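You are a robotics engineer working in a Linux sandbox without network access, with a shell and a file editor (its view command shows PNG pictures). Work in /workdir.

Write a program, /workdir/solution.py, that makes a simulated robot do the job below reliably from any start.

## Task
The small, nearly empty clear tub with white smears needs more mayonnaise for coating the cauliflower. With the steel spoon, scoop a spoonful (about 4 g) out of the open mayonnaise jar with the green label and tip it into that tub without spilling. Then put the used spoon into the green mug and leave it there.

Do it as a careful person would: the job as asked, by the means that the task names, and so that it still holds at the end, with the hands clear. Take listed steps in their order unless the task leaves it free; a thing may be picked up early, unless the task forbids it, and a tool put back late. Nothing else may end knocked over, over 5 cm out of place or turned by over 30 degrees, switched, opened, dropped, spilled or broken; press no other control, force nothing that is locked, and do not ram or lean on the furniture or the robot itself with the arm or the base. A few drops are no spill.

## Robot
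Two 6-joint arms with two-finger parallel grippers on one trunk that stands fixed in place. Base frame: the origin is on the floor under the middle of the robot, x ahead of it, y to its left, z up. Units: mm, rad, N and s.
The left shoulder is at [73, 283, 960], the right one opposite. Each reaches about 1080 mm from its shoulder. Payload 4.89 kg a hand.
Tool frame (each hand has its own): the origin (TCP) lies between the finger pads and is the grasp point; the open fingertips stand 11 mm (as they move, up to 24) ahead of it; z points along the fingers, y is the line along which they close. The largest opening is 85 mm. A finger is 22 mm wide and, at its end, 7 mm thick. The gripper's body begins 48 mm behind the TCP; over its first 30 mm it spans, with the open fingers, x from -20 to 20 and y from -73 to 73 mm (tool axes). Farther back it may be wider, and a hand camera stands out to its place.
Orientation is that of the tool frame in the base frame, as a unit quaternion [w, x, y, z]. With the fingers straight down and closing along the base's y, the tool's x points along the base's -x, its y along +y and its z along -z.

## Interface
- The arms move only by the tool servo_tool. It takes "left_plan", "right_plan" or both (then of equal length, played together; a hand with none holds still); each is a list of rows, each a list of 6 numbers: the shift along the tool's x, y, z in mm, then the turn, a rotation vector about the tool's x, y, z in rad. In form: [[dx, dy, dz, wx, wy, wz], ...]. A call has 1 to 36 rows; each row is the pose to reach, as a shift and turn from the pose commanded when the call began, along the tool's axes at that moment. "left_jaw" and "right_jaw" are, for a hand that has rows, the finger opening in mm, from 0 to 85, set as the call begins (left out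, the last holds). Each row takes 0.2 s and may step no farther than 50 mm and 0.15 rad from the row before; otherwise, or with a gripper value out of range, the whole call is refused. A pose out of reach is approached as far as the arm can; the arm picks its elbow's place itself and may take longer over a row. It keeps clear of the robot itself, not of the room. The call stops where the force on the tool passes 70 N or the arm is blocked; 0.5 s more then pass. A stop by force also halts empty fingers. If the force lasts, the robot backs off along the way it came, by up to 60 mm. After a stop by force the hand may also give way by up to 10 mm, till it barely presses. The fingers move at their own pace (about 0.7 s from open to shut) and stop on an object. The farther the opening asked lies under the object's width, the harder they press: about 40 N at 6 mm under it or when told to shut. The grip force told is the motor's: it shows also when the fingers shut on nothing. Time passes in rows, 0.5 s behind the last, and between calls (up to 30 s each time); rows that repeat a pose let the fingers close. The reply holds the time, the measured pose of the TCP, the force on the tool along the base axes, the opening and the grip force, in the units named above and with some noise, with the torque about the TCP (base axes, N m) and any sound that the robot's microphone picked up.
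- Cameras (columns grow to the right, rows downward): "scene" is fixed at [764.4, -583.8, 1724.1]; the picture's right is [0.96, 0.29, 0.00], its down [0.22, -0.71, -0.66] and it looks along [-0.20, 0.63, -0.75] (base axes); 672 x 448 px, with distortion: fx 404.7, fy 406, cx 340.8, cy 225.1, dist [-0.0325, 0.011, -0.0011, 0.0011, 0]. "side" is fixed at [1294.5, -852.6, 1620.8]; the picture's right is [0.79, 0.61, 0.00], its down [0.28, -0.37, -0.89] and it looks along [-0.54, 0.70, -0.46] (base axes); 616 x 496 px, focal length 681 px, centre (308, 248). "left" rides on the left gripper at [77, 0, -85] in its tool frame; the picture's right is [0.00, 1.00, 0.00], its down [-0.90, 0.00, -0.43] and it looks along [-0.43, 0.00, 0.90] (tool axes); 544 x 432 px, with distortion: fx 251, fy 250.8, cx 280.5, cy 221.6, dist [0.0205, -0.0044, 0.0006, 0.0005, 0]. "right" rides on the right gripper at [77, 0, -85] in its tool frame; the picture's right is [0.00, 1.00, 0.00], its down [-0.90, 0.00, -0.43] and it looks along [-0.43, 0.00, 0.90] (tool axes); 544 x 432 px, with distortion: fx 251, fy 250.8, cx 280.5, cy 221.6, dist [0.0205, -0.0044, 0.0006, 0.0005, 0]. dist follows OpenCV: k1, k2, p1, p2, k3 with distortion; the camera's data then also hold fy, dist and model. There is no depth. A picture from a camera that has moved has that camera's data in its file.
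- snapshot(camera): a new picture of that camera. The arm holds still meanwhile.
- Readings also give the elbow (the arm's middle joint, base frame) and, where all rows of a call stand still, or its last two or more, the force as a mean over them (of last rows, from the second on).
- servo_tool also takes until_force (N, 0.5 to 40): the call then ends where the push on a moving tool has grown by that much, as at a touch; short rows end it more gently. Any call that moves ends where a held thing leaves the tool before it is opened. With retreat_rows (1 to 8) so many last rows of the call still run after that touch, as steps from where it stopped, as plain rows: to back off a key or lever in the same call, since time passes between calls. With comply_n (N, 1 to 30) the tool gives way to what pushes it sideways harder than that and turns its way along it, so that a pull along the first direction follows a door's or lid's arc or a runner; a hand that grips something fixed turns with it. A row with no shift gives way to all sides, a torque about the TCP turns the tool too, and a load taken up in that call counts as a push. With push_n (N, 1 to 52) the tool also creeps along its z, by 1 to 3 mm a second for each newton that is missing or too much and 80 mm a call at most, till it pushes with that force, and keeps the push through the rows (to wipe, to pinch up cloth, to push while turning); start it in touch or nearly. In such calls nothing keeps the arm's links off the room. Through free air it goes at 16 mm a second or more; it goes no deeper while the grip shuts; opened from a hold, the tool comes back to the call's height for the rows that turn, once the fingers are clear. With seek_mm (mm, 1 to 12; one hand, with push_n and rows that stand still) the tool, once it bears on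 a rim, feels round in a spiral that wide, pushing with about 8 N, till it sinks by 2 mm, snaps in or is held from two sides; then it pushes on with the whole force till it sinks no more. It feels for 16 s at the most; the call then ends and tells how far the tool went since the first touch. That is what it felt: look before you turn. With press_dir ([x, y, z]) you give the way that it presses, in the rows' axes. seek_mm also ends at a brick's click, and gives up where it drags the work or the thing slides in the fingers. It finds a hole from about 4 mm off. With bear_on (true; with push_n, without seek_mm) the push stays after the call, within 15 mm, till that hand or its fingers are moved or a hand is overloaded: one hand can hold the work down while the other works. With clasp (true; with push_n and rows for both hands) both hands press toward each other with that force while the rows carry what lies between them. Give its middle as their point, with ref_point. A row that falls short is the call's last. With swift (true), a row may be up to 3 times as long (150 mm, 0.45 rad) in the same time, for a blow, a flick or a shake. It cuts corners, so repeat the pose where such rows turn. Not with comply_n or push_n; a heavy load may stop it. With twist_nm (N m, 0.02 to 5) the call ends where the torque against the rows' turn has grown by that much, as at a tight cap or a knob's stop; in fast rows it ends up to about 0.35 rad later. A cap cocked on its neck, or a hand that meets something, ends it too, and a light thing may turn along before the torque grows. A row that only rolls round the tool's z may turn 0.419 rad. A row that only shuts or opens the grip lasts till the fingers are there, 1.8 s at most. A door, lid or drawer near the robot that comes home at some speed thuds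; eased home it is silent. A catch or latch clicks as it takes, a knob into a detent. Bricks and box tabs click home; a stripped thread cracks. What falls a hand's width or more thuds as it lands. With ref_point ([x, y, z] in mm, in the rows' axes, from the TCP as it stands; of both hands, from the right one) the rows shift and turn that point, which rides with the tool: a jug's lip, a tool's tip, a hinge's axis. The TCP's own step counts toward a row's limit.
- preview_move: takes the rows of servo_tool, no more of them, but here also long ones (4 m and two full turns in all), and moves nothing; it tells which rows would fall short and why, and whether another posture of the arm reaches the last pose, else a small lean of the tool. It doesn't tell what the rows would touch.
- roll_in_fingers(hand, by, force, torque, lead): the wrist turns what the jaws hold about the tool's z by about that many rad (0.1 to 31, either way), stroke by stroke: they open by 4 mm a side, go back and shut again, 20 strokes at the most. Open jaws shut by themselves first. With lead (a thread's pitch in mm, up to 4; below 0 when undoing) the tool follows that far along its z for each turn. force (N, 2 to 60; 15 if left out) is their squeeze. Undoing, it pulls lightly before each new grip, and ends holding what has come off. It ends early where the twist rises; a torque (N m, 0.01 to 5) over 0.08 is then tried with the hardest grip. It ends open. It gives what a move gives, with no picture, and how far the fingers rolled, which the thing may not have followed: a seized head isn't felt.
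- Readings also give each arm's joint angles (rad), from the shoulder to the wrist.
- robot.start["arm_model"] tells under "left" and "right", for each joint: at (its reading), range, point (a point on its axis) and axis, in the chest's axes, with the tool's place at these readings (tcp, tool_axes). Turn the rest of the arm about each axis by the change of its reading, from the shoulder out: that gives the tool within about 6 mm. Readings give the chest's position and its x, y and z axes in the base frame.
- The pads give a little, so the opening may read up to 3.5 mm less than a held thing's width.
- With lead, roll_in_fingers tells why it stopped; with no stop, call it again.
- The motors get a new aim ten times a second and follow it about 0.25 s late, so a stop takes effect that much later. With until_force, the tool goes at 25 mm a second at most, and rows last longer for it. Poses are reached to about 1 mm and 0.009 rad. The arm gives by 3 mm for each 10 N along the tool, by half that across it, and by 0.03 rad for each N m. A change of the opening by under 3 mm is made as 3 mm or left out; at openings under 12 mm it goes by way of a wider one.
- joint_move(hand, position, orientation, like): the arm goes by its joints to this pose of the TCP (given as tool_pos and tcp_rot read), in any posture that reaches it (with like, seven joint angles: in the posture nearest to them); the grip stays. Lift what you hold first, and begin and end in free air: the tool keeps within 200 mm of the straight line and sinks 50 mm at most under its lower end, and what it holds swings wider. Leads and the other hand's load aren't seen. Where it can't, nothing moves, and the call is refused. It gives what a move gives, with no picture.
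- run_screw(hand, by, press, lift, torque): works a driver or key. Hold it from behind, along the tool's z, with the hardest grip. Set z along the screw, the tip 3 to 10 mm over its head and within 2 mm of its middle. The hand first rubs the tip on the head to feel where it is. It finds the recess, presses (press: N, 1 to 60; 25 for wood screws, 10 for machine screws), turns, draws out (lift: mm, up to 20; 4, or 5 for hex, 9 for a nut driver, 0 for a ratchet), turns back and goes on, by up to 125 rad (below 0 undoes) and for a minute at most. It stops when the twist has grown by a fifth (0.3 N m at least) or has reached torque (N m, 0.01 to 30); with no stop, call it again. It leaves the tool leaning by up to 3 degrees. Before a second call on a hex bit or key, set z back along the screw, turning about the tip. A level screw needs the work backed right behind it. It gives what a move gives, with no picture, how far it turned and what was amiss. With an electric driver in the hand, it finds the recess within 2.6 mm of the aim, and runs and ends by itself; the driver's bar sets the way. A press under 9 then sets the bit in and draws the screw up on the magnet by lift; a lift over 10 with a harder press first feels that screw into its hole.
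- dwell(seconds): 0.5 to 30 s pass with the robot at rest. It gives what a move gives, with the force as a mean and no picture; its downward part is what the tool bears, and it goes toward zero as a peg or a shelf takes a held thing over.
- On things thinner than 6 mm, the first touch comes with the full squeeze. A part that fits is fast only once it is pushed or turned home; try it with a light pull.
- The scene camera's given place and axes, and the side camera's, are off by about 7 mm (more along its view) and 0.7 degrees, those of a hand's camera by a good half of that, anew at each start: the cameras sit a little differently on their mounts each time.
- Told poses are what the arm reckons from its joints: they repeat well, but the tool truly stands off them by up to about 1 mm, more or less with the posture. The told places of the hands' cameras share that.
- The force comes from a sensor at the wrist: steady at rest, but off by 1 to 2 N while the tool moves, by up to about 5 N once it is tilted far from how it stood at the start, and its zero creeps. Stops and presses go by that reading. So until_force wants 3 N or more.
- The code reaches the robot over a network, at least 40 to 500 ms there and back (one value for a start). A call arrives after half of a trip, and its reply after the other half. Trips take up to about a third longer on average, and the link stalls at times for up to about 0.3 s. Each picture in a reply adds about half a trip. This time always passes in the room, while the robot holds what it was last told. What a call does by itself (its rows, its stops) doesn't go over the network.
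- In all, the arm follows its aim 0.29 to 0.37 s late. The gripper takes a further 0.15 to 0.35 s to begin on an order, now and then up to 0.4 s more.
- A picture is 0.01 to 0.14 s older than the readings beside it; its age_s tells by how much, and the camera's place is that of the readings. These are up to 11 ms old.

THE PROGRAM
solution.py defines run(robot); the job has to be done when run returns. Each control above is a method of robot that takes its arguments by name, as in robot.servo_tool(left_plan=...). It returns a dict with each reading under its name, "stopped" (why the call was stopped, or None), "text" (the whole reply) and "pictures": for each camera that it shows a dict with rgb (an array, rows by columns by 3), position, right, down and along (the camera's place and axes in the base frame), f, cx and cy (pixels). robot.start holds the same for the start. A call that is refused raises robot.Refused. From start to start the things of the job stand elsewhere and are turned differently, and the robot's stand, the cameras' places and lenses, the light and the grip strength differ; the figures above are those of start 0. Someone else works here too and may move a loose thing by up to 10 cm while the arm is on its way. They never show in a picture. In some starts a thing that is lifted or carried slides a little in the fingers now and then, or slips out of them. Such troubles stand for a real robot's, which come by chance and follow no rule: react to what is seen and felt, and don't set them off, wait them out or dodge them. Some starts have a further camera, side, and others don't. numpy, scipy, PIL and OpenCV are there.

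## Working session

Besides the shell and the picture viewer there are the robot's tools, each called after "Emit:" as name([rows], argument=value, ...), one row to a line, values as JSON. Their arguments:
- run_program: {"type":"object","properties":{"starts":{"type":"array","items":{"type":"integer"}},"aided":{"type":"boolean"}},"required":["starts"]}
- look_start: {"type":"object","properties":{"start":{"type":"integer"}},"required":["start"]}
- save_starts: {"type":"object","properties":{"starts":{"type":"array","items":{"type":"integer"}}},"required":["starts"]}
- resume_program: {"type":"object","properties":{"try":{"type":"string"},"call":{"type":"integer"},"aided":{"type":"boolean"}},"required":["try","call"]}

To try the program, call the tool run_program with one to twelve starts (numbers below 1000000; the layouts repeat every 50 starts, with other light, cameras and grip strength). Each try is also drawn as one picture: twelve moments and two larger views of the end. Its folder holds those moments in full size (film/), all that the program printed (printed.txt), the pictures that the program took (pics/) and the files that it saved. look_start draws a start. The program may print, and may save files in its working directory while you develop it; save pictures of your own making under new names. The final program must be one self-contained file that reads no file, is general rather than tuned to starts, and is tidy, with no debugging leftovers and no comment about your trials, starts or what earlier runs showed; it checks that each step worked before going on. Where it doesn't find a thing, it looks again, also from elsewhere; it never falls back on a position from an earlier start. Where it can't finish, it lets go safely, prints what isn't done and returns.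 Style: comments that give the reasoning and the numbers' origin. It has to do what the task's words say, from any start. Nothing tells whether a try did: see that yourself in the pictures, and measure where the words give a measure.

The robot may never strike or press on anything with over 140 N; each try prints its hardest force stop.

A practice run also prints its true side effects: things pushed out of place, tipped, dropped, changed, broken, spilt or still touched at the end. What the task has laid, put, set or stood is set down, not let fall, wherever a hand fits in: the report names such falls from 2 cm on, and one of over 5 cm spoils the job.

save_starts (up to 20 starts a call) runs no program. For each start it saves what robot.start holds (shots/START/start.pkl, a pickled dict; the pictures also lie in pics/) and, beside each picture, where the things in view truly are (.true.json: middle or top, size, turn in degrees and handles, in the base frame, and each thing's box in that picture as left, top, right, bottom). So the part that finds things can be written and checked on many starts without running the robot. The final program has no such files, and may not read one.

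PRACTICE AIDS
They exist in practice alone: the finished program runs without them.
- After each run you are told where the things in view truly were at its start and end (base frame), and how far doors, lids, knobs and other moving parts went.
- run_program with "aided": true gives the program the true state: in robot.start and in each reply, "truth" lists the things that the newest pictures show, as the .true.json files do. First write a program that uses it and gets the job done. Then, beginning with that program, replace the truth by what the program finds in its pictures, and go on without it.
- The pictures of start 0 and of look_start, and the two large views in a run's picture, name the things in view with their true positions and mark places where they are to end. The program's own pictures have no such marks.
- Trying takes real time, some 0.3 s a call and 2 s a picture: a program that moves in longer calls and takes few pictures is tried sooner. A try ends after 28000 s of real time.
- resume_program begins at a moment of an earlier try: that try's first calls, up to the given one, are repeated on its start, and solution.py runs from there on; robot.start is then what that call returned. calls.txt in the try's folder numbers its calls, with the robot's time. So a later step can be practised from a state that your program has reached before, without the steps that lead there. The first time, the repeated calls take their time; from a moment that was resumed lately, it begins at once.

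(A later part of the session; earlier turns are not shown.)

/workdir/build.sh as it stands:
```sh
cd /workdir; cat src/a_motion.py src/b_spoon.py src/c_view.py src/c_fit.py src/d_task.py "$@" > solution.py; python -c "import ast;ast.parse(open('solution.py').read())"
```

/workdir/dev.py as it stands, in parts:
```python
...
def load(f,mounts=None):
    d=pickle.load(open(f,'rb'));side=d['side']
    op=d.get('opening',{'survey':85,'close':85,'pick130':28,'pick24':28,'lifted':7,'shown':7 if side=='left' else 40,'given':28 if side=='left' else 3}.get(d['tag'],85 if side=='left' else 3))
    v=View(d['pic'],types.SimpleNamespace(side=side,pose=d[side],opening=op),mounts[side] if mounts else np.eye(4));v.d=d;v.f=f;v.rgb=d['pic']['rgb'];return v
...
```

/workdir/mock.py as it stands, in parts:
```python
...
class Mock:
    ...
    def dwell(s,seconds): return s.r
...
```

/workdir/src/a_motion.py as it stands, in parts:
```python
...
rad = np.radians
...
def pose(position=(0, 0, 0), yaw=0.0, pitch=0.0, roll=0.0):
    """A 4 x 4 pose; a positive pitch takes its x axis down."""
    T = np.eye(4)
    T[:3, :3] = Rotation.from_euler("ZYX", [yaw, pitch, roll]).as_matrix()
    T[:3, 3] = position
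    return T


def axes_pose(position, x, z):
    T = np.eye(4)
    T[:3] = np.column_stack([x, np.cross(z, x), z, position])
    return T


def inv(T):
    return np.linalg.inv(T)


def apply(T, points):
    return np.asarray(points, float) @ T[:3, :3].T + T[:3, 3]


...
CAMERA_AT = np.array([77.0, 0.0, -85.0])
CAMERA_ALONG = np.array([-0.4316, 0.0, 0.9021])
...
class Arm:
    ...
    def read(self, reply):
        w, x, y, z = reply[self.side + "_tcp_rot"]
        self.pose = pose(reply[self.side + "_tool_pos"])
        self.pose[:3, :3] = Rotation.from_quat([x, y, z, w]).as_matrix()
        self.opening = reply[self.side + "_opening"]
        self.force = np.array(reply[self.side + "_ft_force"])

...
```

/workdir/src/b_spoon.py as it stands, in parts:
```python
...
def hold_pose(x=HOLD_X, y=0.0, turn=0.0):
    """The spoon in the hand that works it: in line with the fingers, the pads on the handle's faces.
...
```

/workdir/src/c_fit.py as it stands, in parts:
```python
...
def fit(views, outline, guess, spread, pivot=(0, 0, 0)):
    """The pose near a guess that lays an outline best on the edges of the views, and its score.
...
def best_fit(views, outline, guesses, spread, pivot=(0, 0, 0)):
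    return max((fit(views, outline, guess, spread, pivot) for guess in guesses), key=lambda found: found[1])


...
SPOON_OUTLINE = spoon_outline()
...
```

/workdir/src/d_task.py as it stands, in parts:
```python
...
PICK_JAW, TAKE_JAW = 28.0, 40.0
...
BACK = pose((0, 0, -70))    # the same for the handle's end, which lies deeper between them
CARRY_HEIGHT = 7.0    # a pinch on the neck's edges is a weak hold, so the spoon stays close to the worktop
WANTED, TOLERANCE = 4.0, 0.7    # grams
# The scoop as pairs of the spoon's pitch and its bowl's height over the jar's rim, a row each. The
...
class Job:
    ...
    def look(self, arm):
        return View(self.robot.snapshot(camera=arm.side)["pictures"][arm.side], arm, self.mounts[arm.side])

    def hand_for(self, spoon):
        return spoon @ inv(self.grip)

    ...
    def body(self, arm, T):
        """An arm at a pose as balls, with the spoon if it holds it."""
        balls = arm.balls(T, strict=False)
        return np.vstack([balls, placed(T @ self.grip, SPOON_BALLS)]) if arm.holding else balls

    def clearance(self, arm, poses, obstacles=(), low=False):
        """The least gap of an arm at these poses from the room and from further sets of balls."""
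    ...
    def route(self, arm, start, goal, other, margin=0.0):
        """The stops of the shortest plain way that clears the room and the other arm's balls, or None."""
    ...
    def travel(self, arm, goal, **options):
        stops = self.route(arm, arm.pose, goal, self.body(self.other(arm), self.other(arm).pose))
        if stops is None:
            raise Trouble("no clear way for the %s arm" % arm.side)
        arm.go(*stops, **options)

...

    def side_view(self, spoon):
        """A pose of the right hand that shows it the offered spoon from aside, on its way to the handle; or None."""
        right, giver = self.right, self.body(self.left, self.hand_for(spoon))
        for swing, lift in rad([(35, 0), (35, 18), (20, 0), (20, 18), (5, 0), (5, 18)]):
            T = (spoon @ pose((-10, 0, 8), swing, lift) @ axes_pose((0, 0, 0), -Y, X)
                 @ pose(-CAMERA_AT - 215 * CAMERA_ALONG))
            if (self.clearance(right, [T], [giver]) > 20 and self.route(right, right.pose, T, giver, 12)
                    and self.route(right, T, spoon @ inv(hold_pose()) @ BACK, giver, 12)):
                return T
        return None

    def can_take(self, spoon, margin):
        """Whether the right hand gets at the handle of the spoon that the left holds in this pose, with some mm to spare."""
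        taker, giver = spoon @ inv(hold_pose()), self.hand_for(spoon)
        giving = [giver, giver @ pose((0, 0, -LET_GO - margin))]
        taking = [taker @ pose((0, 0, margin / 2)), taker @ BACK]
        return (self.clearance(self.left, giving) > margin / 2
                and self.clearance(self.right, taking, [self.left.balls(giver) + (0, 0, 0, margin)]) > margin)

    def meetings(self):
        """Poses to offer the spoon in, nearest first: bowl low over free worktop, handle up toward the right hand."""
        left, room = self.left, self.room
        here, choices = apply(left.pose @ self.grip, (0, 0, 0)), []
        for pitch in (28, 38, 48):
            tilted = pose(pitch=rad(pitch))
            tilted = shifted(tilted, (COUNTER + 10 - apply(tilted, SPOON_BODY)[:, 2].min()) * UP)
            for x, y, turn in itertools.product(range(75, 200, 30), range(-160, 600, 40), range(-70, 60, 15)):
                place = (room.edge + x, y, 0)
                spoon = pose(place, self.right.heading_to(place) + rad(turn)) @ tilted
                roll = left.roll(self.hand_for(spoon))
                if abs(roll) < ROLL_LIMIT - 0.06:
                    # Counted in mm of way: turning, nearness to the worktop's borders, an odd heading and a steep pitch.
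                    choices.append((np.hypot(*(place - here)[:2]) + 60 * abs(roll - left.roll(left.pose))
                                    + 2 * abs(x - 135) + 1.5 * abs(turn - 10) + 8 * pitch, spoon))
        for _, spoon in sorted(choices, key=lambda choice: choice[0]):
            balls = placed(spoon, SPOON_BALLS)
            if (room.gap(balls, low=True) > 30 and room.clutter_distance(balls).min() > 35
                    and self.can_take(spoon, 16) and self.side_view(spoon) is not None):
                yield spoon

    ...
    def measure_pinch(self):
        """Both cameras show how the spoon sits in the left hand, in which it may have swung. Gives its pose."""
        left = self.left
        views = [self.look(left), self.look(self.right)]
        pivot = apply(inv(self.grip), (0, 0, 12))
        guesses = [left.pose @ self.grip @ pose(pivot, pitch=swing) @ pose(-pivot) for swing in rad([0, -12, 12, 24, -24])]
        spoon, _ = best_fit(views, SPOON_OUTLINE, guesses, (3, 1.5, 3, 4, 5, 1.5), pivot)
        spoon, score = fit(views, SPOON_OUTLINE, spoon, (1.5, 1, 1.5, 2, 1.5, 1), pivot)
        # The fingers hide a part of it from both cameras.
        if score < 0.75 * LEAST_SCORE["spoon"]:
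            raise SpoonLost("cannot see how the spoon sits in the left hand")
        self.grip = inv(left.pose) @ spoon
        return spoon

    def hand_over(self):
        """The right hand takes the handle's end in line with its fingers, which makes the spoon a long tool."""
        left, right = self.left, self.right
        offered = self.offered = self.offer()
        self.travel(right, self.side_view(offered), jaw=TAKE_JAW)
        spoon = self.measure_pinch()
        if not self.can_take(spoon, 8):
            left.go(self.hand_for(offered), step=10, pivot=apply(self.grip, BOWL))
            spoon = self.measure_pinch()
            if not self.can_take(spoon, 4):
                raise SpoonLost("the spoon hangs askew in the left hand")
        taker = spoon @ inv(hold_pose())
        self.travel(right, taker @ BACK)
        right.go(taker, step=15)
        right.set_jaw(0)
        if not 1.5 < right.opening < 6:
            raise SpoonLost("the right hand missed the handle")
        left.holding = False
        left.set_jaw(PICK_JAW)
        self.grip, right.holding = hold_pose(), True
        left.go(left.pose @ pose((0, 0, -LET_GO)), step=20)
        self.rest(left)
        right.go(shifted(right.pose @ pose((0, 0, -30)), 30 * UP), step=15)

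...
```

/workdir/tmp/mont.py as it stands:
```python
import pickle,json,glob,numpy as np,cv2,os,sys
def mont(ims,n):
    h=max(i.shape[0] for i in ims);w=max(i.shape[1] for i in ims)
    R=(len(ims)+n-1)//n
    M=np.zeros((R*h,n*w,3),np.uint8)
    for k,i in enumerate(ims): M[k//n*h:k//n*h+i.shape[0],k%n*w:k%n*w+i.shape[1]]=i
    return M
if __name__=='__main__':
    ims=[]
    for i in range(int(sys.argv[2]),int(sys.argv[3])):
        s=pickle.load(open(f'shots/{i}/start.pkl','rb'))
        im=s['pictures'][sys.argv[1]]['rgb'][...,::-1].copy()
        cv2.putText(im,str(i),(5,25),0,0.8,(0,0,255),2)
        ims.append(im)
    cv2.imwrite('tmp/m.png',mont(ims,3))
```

View /workdir/tmp/m.png

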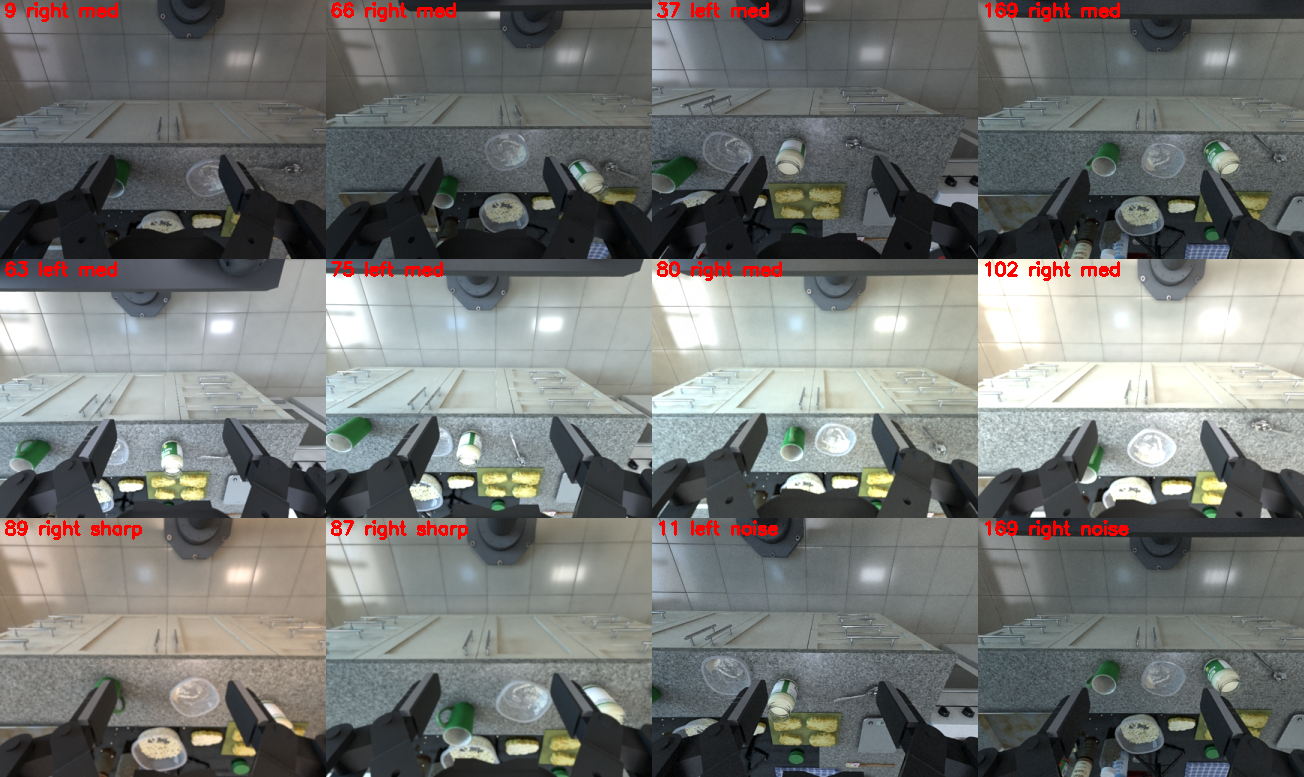

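```bash
cd /workdir && nproc && cat > t20.py <<'E'
from dev import *
from multiprocessing import Pool
def one(fs):
    d=pickle.load(open(fs[0],'rb'));V=[load(f,d['mounts']) for f in fs]
    tr=[t for v in V for t in (v.d['truth'] or []) if t['name']=='spoon']
    if not tr: return None
    t=tr[-1]
    g=d['grip'];pivot=apply(inv(g),(0,0,12));S0=d['left']@g
    out=fs[0][5:22]
    for mode in (0,1):
        t0=time.time()
        rolls=[0] if mode==0 else [0,-15,15,-30,30]
        guesses = [S0 @ pose(pivot, pitch=swing,roll=roll) @ pose(-pivot) for swing in rad([0, -12, 12, 24, -24]) for roll in rad(rolls)]
        S,sc=best_fit(V,SPOON_OUTLINE,guesses,(3, 1.5, 3, 4, 5, 1.5),pivot)
        S,sc=fit(V, SPOON_OUTLINE, S, (1.5, 1, 1.5, 2, 1.5, 1), pivot)
        e=(apply(S,(0,0,9))-t['centre'])@S[:3,:3]
        r=np.degrees(Rotation.from_matrix(S[:3,:3]).as_euler('ZYX'))
        out+=' | %.2f e%s tilt %.0f/%d yaw %.0f/%d roll %.0f %.1fs'%(sc,np.round(e),np.degrees(np.arccos(S[2,2])),t['tilt'],r[0],t['yaw'],r[2],time.time()-t0)
    return out
J=[]
for run in sorted(glob.glob('runs/02[6-9]*')+glob.glob('runs/03*')):
    fs=sorted(glob.glob(run+'/v*measurepinch*'))
    J+=[fs[k:k+2] for k in range(0,len(fs)-1,2)]
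cv2.setNumThreads(1)
for o in Pool().map(one,J):
    if o: print(o)
E
OMP_NUM_THREADS=1 OPENBLAS_NUM_THREADS=1 python t20.py
```

```text
2
027_start4/v17_ha | 0.35 e[-2.  2. -4.] tilt 51/49 yaw 64/60 roll -8 1.7s | 0.35 e[-2.  2. -3.] tilt 51/49 yaw 62/60 roll -12 7.8s
027_start5/v13_ha | 0.32 e[ 0.  1. -3.] tilt 25/28 yaw 21/22 roll -3 2.0s | 0.32 e[ 0.  1. -3.] tilt 25/28 yaw 21/22 roll -3 8.7s
027_start6/v13_ha | 0.41 e[-0.  0. -0.] tilt 27/27 yaw 24/25 roll 2 2.0s | 0.41 e[-0.  0. -0.] tilt 27/27 yaw 24/25 roll 2 8.7s
028_start10/v13_h | 0.32 e[ 0.  0. -0.] tilt 28/28 yaw 25/25 roll 5 1.8s | 0.32 e[ 0.  0. -0.] tilt 28/28 yaw 25/25 roll 5 8.0s
028_start11/v17_h | 0.33 e[-0. -0. -0.] tilt 39/38 yaw 42/43 roll -5 1.8s | 0.34 e[-0.  1.  0.] tilt 39/38 yaw 41/43 roll -9 8.1s
028_start12/v13_h | 0.40 e[-1.  0. -0.] tilt 28/28 yaw 22/24 roll 1 1.9s | 0.40 e[-1.  0. -0.] tilt 28/28 yaw 22/24 roll 1 8.5s
028_start13/v13_h | 0.35 e[ 1. -1. -0.] tilt 29/29 yaw 25/25 roll 1 1.8s | 0.31 e[ 1. -0. -1.] tilt 29/29 yaw 24/25 roll -8 8.0s
028_start14/v13_h | 0.34 e[ 1. -0. -1.] tilt 37/38 yaw 57/57 roll 1 2.0s | 0.36 e[-2. -2. -4.] tilt 40/38 yaw 62/57 roll -7 8.3s
028_start15/v13_h | 0.34 e[-0.  2. -3.] tilt 26/28 yaw 34/35 roll -3 1.9s | 0.34 e[-0.  2. -3.] tilt 26/28 yaw 34/35 roll -3 8.5s
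028_start15/v15_h | 0.30 e[-1.  3. -4.] tilt 28/31 yaw 35/37 roll -0 1.9s | 0.36 e[-5.  5. -5.] tilt 39/31 yaw 40/37 roll -19 7.5s
028_start15/v21_h | 0.35 e[-1.  2. -4.] tilt 26/28 yaw 33/35 roll -4 1.8s | 0.35 e[-1.  2. -4.] tilt 26/28 yaw 33/35 roll -4 7.9s
028_start15/v23_h | 0.29 e[-1.  2. -4.] tilt 28/31 yaw 35/37 roll 3 2.0s | 0.31 e[-4.  4. -6.] tilt 39/31 yaw 32/37 roll -23 8.8s
028_start15/v29_h | 0.37 e[-0.  1. -2.] tilt 28/28 yaw 36/36 roll 1 2.0s | 0.37 e[-0.  1. -2.] tilt 28/28 yaw 36/36 roll 1 8.5s
028_start16/v13_h | 0.37 e[-2. -1. -0.] tilt 29/29 yaw 23/23 roll -1 1.7s | 0.37 e[-2. -1. -0.] tilt 29/29 yaw 23/23 roll -1 7.8s
028_start17/v17_h | 0.40 e[ 1.  0. -2.] tilt 37/38 yaw 56/57 roll -1 1.9s | 0.40 e[ 1.  0. -2.] tilt 37/38 yaw 56/57 roll -1 7.5s
028_start18/v25_h | 0.40 e[ 0. -0. -1.] tilt 48/49 yaw 62/62 roll 0 1.9s | 0.40 e[ 0. -0. -1.] tilt 48/49 yaw 62/62 roll 0 8.3s
028_start19/v13_h | 0.35 e[1. 2. 0.] tilt 28/28 yaw 29/30 roll 1 1.9s | 0.35 e[1. 2. 0.] tilt 28/28 yaw 29/30 roll 1 8.2s
028_start20/v13_h | 0.30 e[ 0.  0. -0.] tilt 31/30 yaw 35/35 roll 8 1.9s | 0.30 e[ 0.  0. -0.] tilt 31/30 yaw 35/35 roll 8 6.9s
028_start21/v17_h | 0.34 e[-1. -3. -1.] tilt 32/35 yaw 52/49 roll -5 2.0s | 0.36 e[-1.  0. -1.] tilt 39/35 yaw 47/49 roll -22 8.7s
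029_start22/v13_h | 0.30 e[ -1.  -0. -13.] tilt 26/28 yaw 20/22 roll -1 1.9s | 0.33 e[ -1.  -0. -14.] tilt 25/28 yaw 21/22 roll -5 7.9s
029_start23/v13_h | 0.32 e[-0.  1. -3.] tilt 25/28 yaw 22/24 roll -2 1.8s | 0.33 e[-1. -3. -4.] tilt 45/28 yaw 23/24 roll -33 7.4s
029_start24/v17_h | 0.35 e[ 1. -2. -0.] tilt 33/32 yaw 21/20 roll -16 1.9s | 0.36 e[ 1. -2. -0.] tilt 33/32 yaw 21/20 roll -17 8.3s
029_start25/v17_h | 0.31 e[-0. -0. -2.] tilt 27/29 yaw 21/22 roll 3 1.9s | 0.36 e[-3.  1. -3.] tilt 39/29 yaw 21/22 roll -24 8.2s
029_start26/v17_h | 0.39 e[-0.  0.  1.] tilt 38/38 yaw 42/42 roll -1 1.9s | 0.39 e[-0.  0.  1.] tilt 38/38 yaw 42/42 roll -1 6.7s
029_start27/v13_h | 0.35 e[ 0. -1. -0.] tilt 51/51 yaw 60/60 roll 3 1.6s | 0.35 e[ 0. -1.  0.] tilt 51/51 yaw 61/60 roll 5 8.0s
029_start28/v13_h | 0.43 e[-0.  0. -1.] tilt 29/29 yaw 43/44 roll 6 2.1s | 0.43 e[-0.  0. -1.] tilt 29/29 yaw 43/44 roll 6 8.9s
029_start29/v17_h | 0.39 e[-1. -1. -2.] tilt 32/35 yaw 41/41 roll 7 1.8s | 0.39 e[-1. -1. -2.] tilt 32/35 yaw 41/41 roll 7 7.0s
029_start30/v17_h | 0.32 e[-1. -1. -1.] tilt 27/28 yaw 23/23 roll 1 1.4s | 0.32 e[-5. -3. -2.] tilt 37/28 yaw 31/23 roll -14 7.9s
029_start31/v13_h | 0.36 e[-0. -1. -1.] tilt 48/48 yaw 57/57 roll 3 2.0s | 0.36 e[-0. -1. -1.] tilt 48/48 yaw 57/57 roll 3 7.9s
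029_start32/v13_h | 0.36 e[ 1. -1.  0.] tilt 29/29 yaw 29/28 roll -1 1.7s | 0.36 e[ 1.  4. -0.] tilt 31/29 yaw 24/28 roll -20 7.2s
029_start33/v13_h | 0.33 e[-0. -0. -3.] tilt 36/38 yaw 56/57 roll -1 1.6s | 0.33 e[-0. -0. -3.] tilt 36/38 yaw 56/57 roll -1 8.3s
030_start100/v13_ | 0.30 e[-1. -2.  1.] tilt 29/28 yaw 27/27 roll 7 1.9s | 0.31 e[-1. -2. -2.] tilt 44/28 yaw 24/27 roll -32 8.6s
030_start101/v13_ | 0.32 e[-0.  0. -1.] tilt 29/28 yaw 27/29 roll 4 1.9s | 0.32 e[-5. -2. -4.] tilt 41/28 yaw 36/29 roll -20 7.1s
030_start102/v13_ | 0.34 e[-2. -1. -2.] tilt 30/28 yaw 38/37 roll -4 1.6s | 0.34 e[-2. -1. -1.] tilt 30/28 yaw 39/37 roll -8 8.1s
030_start103/v17_ | 0.25 e[-0.  5.  0.] tilt 42/55 yaw 52/54 roll -8 2.0s | 0.35 e[ 0.  1. -1.] tilt 56/55 yaw 53/54 roll -35 7.6s
030_start103/v23_ | 0.39 e[ 0. -0. -1.] tilt 44/45 yaw 54/54 roll -9 1.6s | 0.39 e[ 0. -0. -1.] tilt 44/45 yaw 54/54 roll -9 7.4s
030_start104/v17_ | 0.38 e[-3. -2. -3.] tilt 51/51 yaw 65/61 roll 6 1.9s | 0.38 e[-3. -2. -3.] tilt 51/51 yaw 65/61 roll 6 8.6s
030_start15/v13_h | 0.31 e[-0.  0. -2.] tilt 38/38 yaw 50/50 roll 3 2.0s | 0.31 e[-0.  0. -2.] tilt 38/38 yaw 50/50 roll 3 8.8s
030_start34/v13_h | 0.35 e[-4. -1. -2.] tilt 34/28 yaw 47/43 roll -14 2.0s | 0.35 e[-4. -1. -2.] tilt 34/28 yaw 47/43 roll -14 8.6s
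030_start35/v13_h | 0.33 e[1. 1. 0.] tilt 37/38 yaw 39/41 roll 1 1.6s | 0.33 e[1. 1. 0.] tilt 37/38 yaw 39/41 roll 1 7.2s
030_start36/v21_h | 0.35 e[ 0.  1. -1.] tilt 37/38 yaw 69/71 roll -5 1.5s | 0.34 e[ 0.  1. -0.] tilt 39/38 yaw 69/71 roll -7 8.0s
030_start37/v13_h | 0.34 e[-1. -1. -1.] tilt 37/38 yaw 47/48 roll 2 1.8s | 0.34 e[-1. -1. -1.] tilt 37/38 yaw 47/48 roll 2 7.8s
030_start38/v17_h | 0.39 e[ 0.  1. -1.] tilt 39/39 yaw 54/56 roll 2 1.9s | 0.39 e[ 0.  1. -1.] tilt 39/39 yaw 54/56 roll 2 8.6s
030_start39/v17_h | 0.34 e[-1.  2. -3.] tilt 41/38 yaw 57/57 roll -9 1.9s | 0.33 e[-1.  3. -1.] tilt 40/38 yaw 55/57 roll -15 8.6s
```

```bash
cd /workdir && cat > solution.py <<'E'
import numpy as np
def run(robot):
    s=robot.start
    print({k:s[k] for k in ('right_tool_pos','right_tcp_rot','right_opening','right_grasp_force','right_ft_force')})
    r=robot.snapshot(camera='right');print([t for t in r['truth'] if t['name']=='spoon'])
    r=robot.snapshot(camera='left')
    r=robot.dwell(seconds=3);print(r['right_opening'])
    r=robot.snapshot(camera='right');print([t for t in r['truth'] if t['name']=='spoon'])
E
```

```text
(no output)
```

Emit:
resume_program(try="030_start103", call=54, aided=true)

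```text
start 103: the program ran to its end; ended at 132 s after 4 calls; force stops 0; side effects: spoon is still touched; picture: runs/036_start103/film.png
truly, at the start (base frame, mm): spoon middle [722.0, 441.0, 909.0], turned 177.0 degrees; vegan mayonnaise jar middle [636.0, 184.0, 963.0], turned -31.0 degrees; mayonnaise tub middle [692.0, -92.0, 920.0], turned 111.0 degrees; mug middle [741.0, -334.0, 947.0], turned -145.0 degrees
truly, at the end (base frame, mm): spoon middle [719.0, 405.0, 976.0], turned 63.0 degrees; vegan mayonnaise jar middle [636.0, 184.0, 963.0], turned -31.0 degrees; mayonnaise tub middle [692.0, -92.0, 920.0], turned 111.0 degrees; mug middle [741.0, -334.0, 947.0], turned -145.0 degrees; big cauliflower slice middle [897.0, 309.0, 915.0], turned 82.0 degrees; kitchen scale tare button middle [884.0, 505.0, 919.0], slid to -0.0 (shut 0.0, open 2.0); top left drawer unit drawer middle [808.0, 500.0, 780.0], slid to 0.0 (shut 0.0, open 475.0); narrow cauliflower slice middle [900.0, 168.0, 915.0], turned -82.0 degrees; chopping board middle [947.0, 238.0, 903.0], turned -90.0 degrees; broad cauliflower slice middle [995.0, 312.0, 915.0], turned 96.0 degrees; kitchen scale middle [970.0, 560.0, 909.0], turned -90.0 degrees; small cauliflower slice middle [997.0, 175.0, 915.0], turned -100.0 degrees; second left drawer unit drawer middle [808.0, 500.0, 636.0], slid to 0.0 (shut 0.0, open 475.0)
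truly, parts that move: top left drawer unit drawer slides from 0 (shut) to 475 (open) mm: 0 at the start, 0 to 0 on the way, 0 at the end; second left drawer unit drawer slides from 0 (shut) to 475 (open) mm: 0 at the start, 0 to 0 on the way, 0 at the end; cooker oven dial turns from 0 (shut) to 260 (open) degrees: 0 at the start, 0 to 0 on the way, 0 at the end; kitchen scale tare button slides from 0 (shut) to 2 (open) mm: -0 at the start, -0 to -0 on the way, -0 at the end
{'right_tool_pos': [680.0, 361.9, 1017.5], 'right_tcp_rot': [-0.428, 0.859, -0.224, 0.17], 'right_opening': 3.2, 'right_grasp_force': 29.3, 'right_ft_force': [-2.3, 0.4, 0.4]}
[{'name': 'spoon', 'centre': [719.0, 405.0, 976.0], 'size': [189.0, 39.0, 18.0], 'yaw': 63.0, 'tilt': 42, 'foot_top_z': [905.0, 1046.0], 'handles': [[710.0, 388.0, 993.0]]}]
3.2
[{'name': 'spoon', 'centre': [719.0, 405.0, 976.0], 'size': [189.0, 39.0, 18.0], 'yaw': 63.0, 'tilt': 42, 'foot_top_z': [905.0, 1046.0], 'handles': [[710.0, 388.0, 993.0]]}]
```

```bash
cd /workdir && ls runs/036_start103/pics; python - <<'E'
import glob,cv2,numpy as np
fs=sorted(glob.glob('runs/036_start103/pics/*.png'));fs=[f for f in fs if not f.split('/')[-1].startswith('000')]
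print(fs)
cv2.imwrite('tmp/m.png',np.hstack([cv2.imread(f) for f in fs[:2]]))
E
```

```text
072_right.json
072_right.png
073_left.json
073_left.png
076_right.json
076_right.png
['runs/036_start103/pics/072_right.png', 'runs/036_start103/pics/073_left.png', 'runs/036_start103/pics/076_right.png']
```

View /workdir/tmp/m.png

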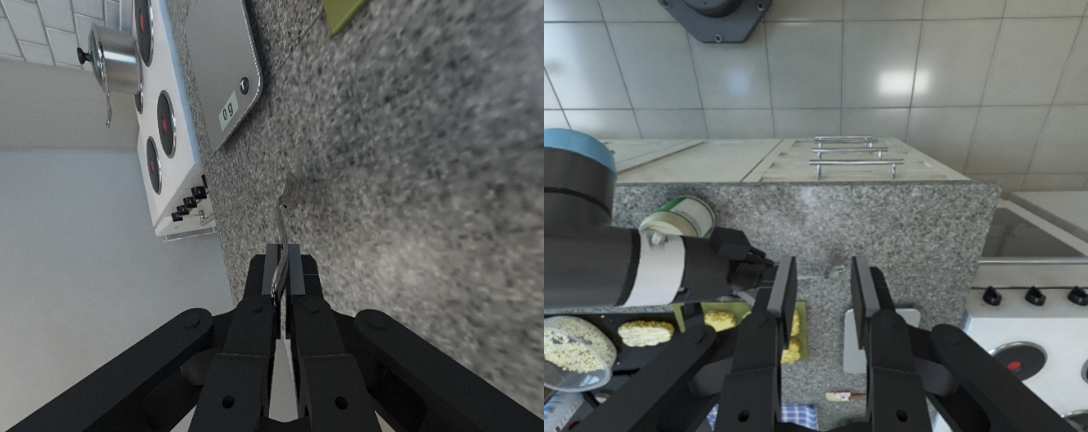

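```bash
cd /workdir && cat mock.py; cat mk4.sh
```

```text
import pickle,json,glob,sys,io,contextlib,traceback,time,types
exec(''.join(open('src/'+f).read() for f in ['a_motion.py','b_spoon.py','c_view.py','c_fit.py','d_task.py']))
NAMES={'jar':'vegan mayonnaise jar','tub':'mayonnaise tub','mug':'mug','spoon':'spoon'}
class Mock:
    class Refused(Exception): pass
    def __init__(s,i,rng,jit):
        s.start=pickle.load(open(f'shots/{i}/start.pkl','rb'))
        T={}
        for f in glob.glob(f'shots/{i}/pics/*.true.json'):
            for t in json.load(open(f))['things']: T[t['name']]=t
        xs=[(T[n]['centre'][0],min(T[n]['size'][:2])/2) for n in NAMES.values()]
        lo=min(x-r for x,r in xs);hi=max(x+r for x,r in xs)
        s.edge=np.clip(578,hi+25-335,lo);s.back=s.edge+335
        if jit:
            T['spoon']['yaw']=rng.uniform(-180,180)
            n=rng.choice(list(NAMES.values())+['spoon']*4)
            for k in range(100):
                a=rng.uniform(0,7);c=np.array(T[n]['centre'])+rng.uniform(50,100)*level(a)
                if all(np.linalg.norm((c-T[m]['centre'])[:2])>(max(T[m]['size'][:2])+max(T[n]['size'][:2]))/2 for m in NAMES.values() if m!=n) and s.edge+45<c[0]<s.back-110:
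                    T[n]['centre']=list(c);break
        s.T=T;s.r=dict(s.start)
        s.arms={h:Arm(s,h) for h in ('left','right')};s.rows=0;s.bad=[];s.mingap=1e9;s.log=[]
    def dwell(s,seconds): return s.r
    def servo_tool(s,**k):
        for h,A in s.arms.items():
            if h+'_plan' in k:
                prev=np.zeros(6);pT=A.pose;s.r['stopped']=None
                O=s.arms['left' if h=='right' else 'right'];assert len(k[h+'_plan'])<=36
                for row in k[h+'_plan']:
                    row=np.array(row);D=pose(row[:3]);D[:3,:3]=Rotation.from_rotvec(row[3:]).as_matrix();T=A.pose@D
                    st=row_to(pT,T)
                    assert np.linalg.norm(st[:3])<50 and np.linalg.norm(st[3:])<0.15,st
                    if A.balls(T) is None or abs(A.roll(T)-A.roll(pT))>1: s.bad.append((h,T[:3,3].round(),[f.name for f in traceback.extract_stack()[3:-3]]))
                    s.mingap=min(s.mingap,gap(A.balls(T,False),O.balls(O.pose,False)))
                    pT=T;s.rows+=1
                s.rows+=3
                A.pose=T;s.r[h+'_tool_pos']=list(T[:3,3]);x,y,z,w=Rotation.from_matrix(T[:3,:3]).as_quat();s.r[h+'_tcp_rot']=[w,x,y,z]
                if h+'_jaw' in k: s.r[h+'_opening']=max(k[h+'_jaw'],7 if h=='left' else 3)
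        return s.r
Job.look=lambda s,arm:1
def survey(s):
    m=s.robot;s.sweep(1)
    if int(sys.argv[1])==3: s.sweep(-1)
    R=s.room;R.edge,R.back=m.edge,m.back;R.to_clutter=np.maximum(0,m.back-15-R.area[...,0])
    for n in RIMS:
        t=m.T[NAMES[n]];c=np.r_[t['centre'][:2],900.]
        R.things[n]=pose(c-(n=='mug')*18.5*level(rad(t['yaw'])))
    t=m.T['spoon'];s.spoon=pose(np.r_[t['centre'][:2],900],rad(t['yaw']))
    if int(sys.argv[1])>=2: s.robot.log.append(len(s.views_of(s.left,s.spoon[:3,3],240,(-45,45))))
Job.survey=survey
fit_lying_spoon=lambda v,g:g
def fit_rim(v,n,g):
    if int(sys.argv[1])==2 and n not in seen: seen.add(n);return None
    return g
Room.find=lambda s,v,n,a:True
fit=lambda v,o,g,*a,**k:(g,1)
def grams_on(v,S):
    job=J[0];job.n=getattr(job,'n',0)+1
    return 0 if job.served or not job.loaded else (2 if job.n<3 else 4)
lw=Job.low_way
def low_way(s,g):
    w=lw(s,g);s.robot.log.append(len(w) if w else '-');return w
Job.low_way=low_way
rng=np.random.default_rng(int(sys.argv[1]));J=[0]
init=Job.__init__
def ini(s,r): init(s,r);J[0]=s
Job.__init__=ini
for i in range(40):
    seen=set()
    m=Mock(i,rng,int(sys.argv[1]));o=io.StringIO();t=time.time()
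    try:
        with contextlib.redirect_stdout(o): run(m)
        e=''
    except Exception as x: e=repr(x)+str([f.name+':%d'%f.lineno for f in traceback.extract_tb(x.__traceback__)[2:]])
    print(i,'%.0fs cpu %.1f gap %.0f'%(m.rows*.2,time.time()-t,m.mingap),*m.log,e,m.bad[:1] or '',o.getvalue()[:100].strip())
(python mock.py 0 > tmp/m0.txt; python mock.py 2 > tmp/m2.txt) & (python mock.py 1 > tmp/m1.txt; python mock.py 3 > tmp/m3.txt); wait; for k in 0 1 2 3; do echo seed $k; awk '{printf "%s:%s/%s/%s%s ", $1,$4,$6,$7,($8 ~ /^[0-9-]/ ? "/"$8 : "")} END{print ""}' tmp/m$k.txt; grep -h "Trouble\|Error\|array\|Lost" tmp/m$k.txt; done
```

```bash
cd /workdir && cp -r src old/src_030 && python - <<'E'
p='src/d_task.py';s=open(p).read()
a=s.index('    def side_view(self, spoon):');b=s.index('    def can_take(')
s=s[:a]+'''    def viewpoint(self, spoon, choices):
        """The first pose on a clear way to the handle from which the right hand sees the offered spoon; or None."""
        right, giver = self.right, self.body(self.left, self.hand_for(spoon))
        for rise, swing, lift, away in choices:
            T = (spoon @ pose((-10, 0, 8), roll=-rad(rise)) @ pose(yaw=rad(swing), pitch=rad(lift))
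                 @ axes_pose((0, 0, 0), -Y, X) @ pose(-CAMERA_AT - away * CAMERA_ALONG))
            if (self.clearance(right, [T], [giver]) > 20 and self.route(right, right.pose, T, giver, 12)
                    and self.route(right, T, spoon @ inv(hold_pose()) @ BACK, giver, 12)):
                return T
        return None

'''+s[b:]
s=s.replace("self.side_view(spoon) is not None","self.viewpoint(spoon, FROM_ASIDE) is not None")
s=s.replace('''        """Both cameras show how the spoon sits in the left hand, in which it may have swung. Gives its pose."""
        left = self.left
        views = [self.look(left), self.look(self.right)]
''','''        """Both cameras show how the spoon sits in the left hand, in which it may have swung or rolled. Gives its pose."""
        left, right, views = self.left, self.right, []
        for choices in (FROM_ABOVE, FROM_ASIDE):
            T = self.viewpoint(left.pose @ self.grip, choices)
            if T is not None:
                self.travel(right, T, jaw=TAKE_JAW)
                views.append(self.look(right))
        views.append(self.look(left))
''')
s=s.replace('''        self.travel(right, self.side_view(offered), jaw=TAKE_JAW)
''','')
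s=s.replace('''WANTED, TOLERANCE =''','''# Views of the offered spoon: degrees round it from its side to its top, off its line and up; mm away.
FROM_ASIDE = [(0, swing, lift, 215) for swing in (35, 20, 5) for lift in (0, 18)]
FROM_ABOVE = [(rise, swing, 0, 235) for rise in (80, 60, 40) for swing in (15, 0)]
WANTED, TOLERANCE =''')
open(p,'w').write(s)
p='mock.py';s=open(p).read()
s=s.replace("rng=np.random.default_rng(int","""vp=Job.viewpoint
def viewpoint(s,S,c):
    if c is not FROM_ABOVE: return vp(s,S,c)
    for x in c:
        T=vp(s,S,[x])
        if T is not None: s.robot.log.append('T%d,%d'%x[:2]);return T
    s.robot.log.append('TNONE')
Job.viewpoint=viewpoint
rng=np.random.default_rng(int""")
open(p,'w').write(s)
E
bash mk4.sh; cat tmp/m[0-3].txt | grep -o "T[0-9N][0-9A-Z,]*" | sort | uniq -c
```

```text
seed 0
0:2.2/28/48 1:1.9/28/8 2:1.7/28/34 3:1.8/32/18 4:1.8/27/28 5:1.7/33/23 6:2.0/34/21 7:1.9/23/8 8:1.8/34/17 9:1.9/28/-/- 10:2.1/27/34 11:1.8/23/11 12:1.7/34/11 13:1.8/34/11 14:1.7/27/12 15:1.7/30/14 16:1.8/33/33 17:1.7/28/30 18:2.0/27/37 19:1.7/27/4 20:1.8/45/44 21:1.6/51/4 22:1.5/45/3 23:1.7/34/12 24:1.9/34/48 25:1.5/47/3 26:1.6/33/10 27:1.9/27/45 28:1.8/34/20 29:1.7/36/27 30:1.7/28/3 31:1.8/27/4 32:2.2/29/38 33:2.0/27/47 34:1.7/23/36 35:1.5/28/19 36:1.7/34/42 37:1.9/18/30 38:1.5/36/14 39:1.5/36/12 
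seed 1
0:2.1/28/45 1:2.1/28/37 2:1.9/28/-/45 3:2.1/32/47 4:2.0/20/36 5:2.0/33/27 6:2.2/34/38 7:2.0/23/5 8:2.2/34/49 9:1.9/28/2 10:2.0/27/6 11:1.9/23/33 12:1.9/45/37 13:1.9/29/40 14:2.0/26/42 15:1.7/30/43 16:1.7/33/29 17:1.5/27/3 18:2.1/27/44 19:1.7/27/11 20:1.7/34/39 21:1.7/39/33 22:1.6/34/7 23:1.8/34/20 24:1.6/34/11 25:1.6/47/42 26:2.1/33/46 27:1.8/27/34 28:1.7/27/13 29:1.6/36/20 30:2.2/28/-/43 31:1.8/27/34 32:1.9/29/21 33:1.6/27/2 34:1.8/29/47 35:1.6/29/27 36:1.6/34/33 37:1.8/18/18 38:1.4/36/10 39:1.4/23/3 
seed 2
0:2.0/27/2/34 1:2.0/18/2/8 2:1.8/28/2/- 3:1.9/25/2/26 4:2.1/14/2/41 5:2.2/26/2/37 6:2.2/20/2/50 7:2.2/23/2/16 8:2.0/18/2/32 9:1.8/28/2/1 10:2.1/25/2/6 11:2.0/27/2/22 12:2.0/21/2/18 13:1.9/34/2/2 14:2.0/27/2/4 15:1.8/30/2/2 16:2.0/19/2/22 17:1.7/27/2/17 18:2.2/25/2/25 19:2.0/15/2/23 20:2.5/31/2/- 21:1.7/37/2/17 22:1.7/30/2/12 23:2.0/19/2/45 24:1.8/18/2/17 25:1.7/25/2/3 26:2.0/21/2/19 27:2.1/14/2/32 28:2.0/27/2/24 29:1.8/36/2/2 30:1.8/19/2/2 31:2.1/25/2/39 32:2.2/20/2/19 33:2.3/25/2/38 34:1.8/23/2/28 35:1.8/23/2/11 36:1.7/36/2/12 37:2.1/18/2/24 38:1.7/30/2/2 39:1.7/32/2/31 
seed 3
0:2.1/45/2/25 1:2.0/27/2/23 2:1.8/28/2/32 3:2.1/32/2/46 4:1.9/27/2/5 5:2.0/33/2/1 6:2.4/34/2/22 7:2.1/23/2/3 8:2.1/34/2/43 9:2.2/28/2/- 10:2.0/27/2/7 11:2.0/23/2/8 12:2.0/34/2/7 13:1.9/34/2/6 14:1.9/27/2/34 15:1.8/30/2/4 16:2.0/33/2/9 17:1.8/27/2/25 18:2.0/27/2/15 19:1.9/27/2/3 20:1.8/46/2/2 21:1.8/51/2/4 22:1.9/45/2/34 23:2.2/34/2/44 24:2.2/34/2/41 25:2.0/45/2/49 26:2.3/33/2/- 27:2.0/27/2/3 28:2.2/34/2/44 29:1.9/34/2/32 30:2.0/28/2/33 31:2.2/27/2/33 32:1.9/29/2/6 33:2.0/27/2/7 34:1.7/23/2/2 35:1.9/29/2/48 36:2.0/36/2/38 37:2.0/18/2/41 38:1.6/36/2/34 39:1.5/36/2/12 
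      4 T40,0
     34 T60,0
      6 T60,15
     23 T80,0
     93 T80,15
```

```bash
cd /workdir && bash build.sh src/z_dev.py
```

```text
(no output)
```

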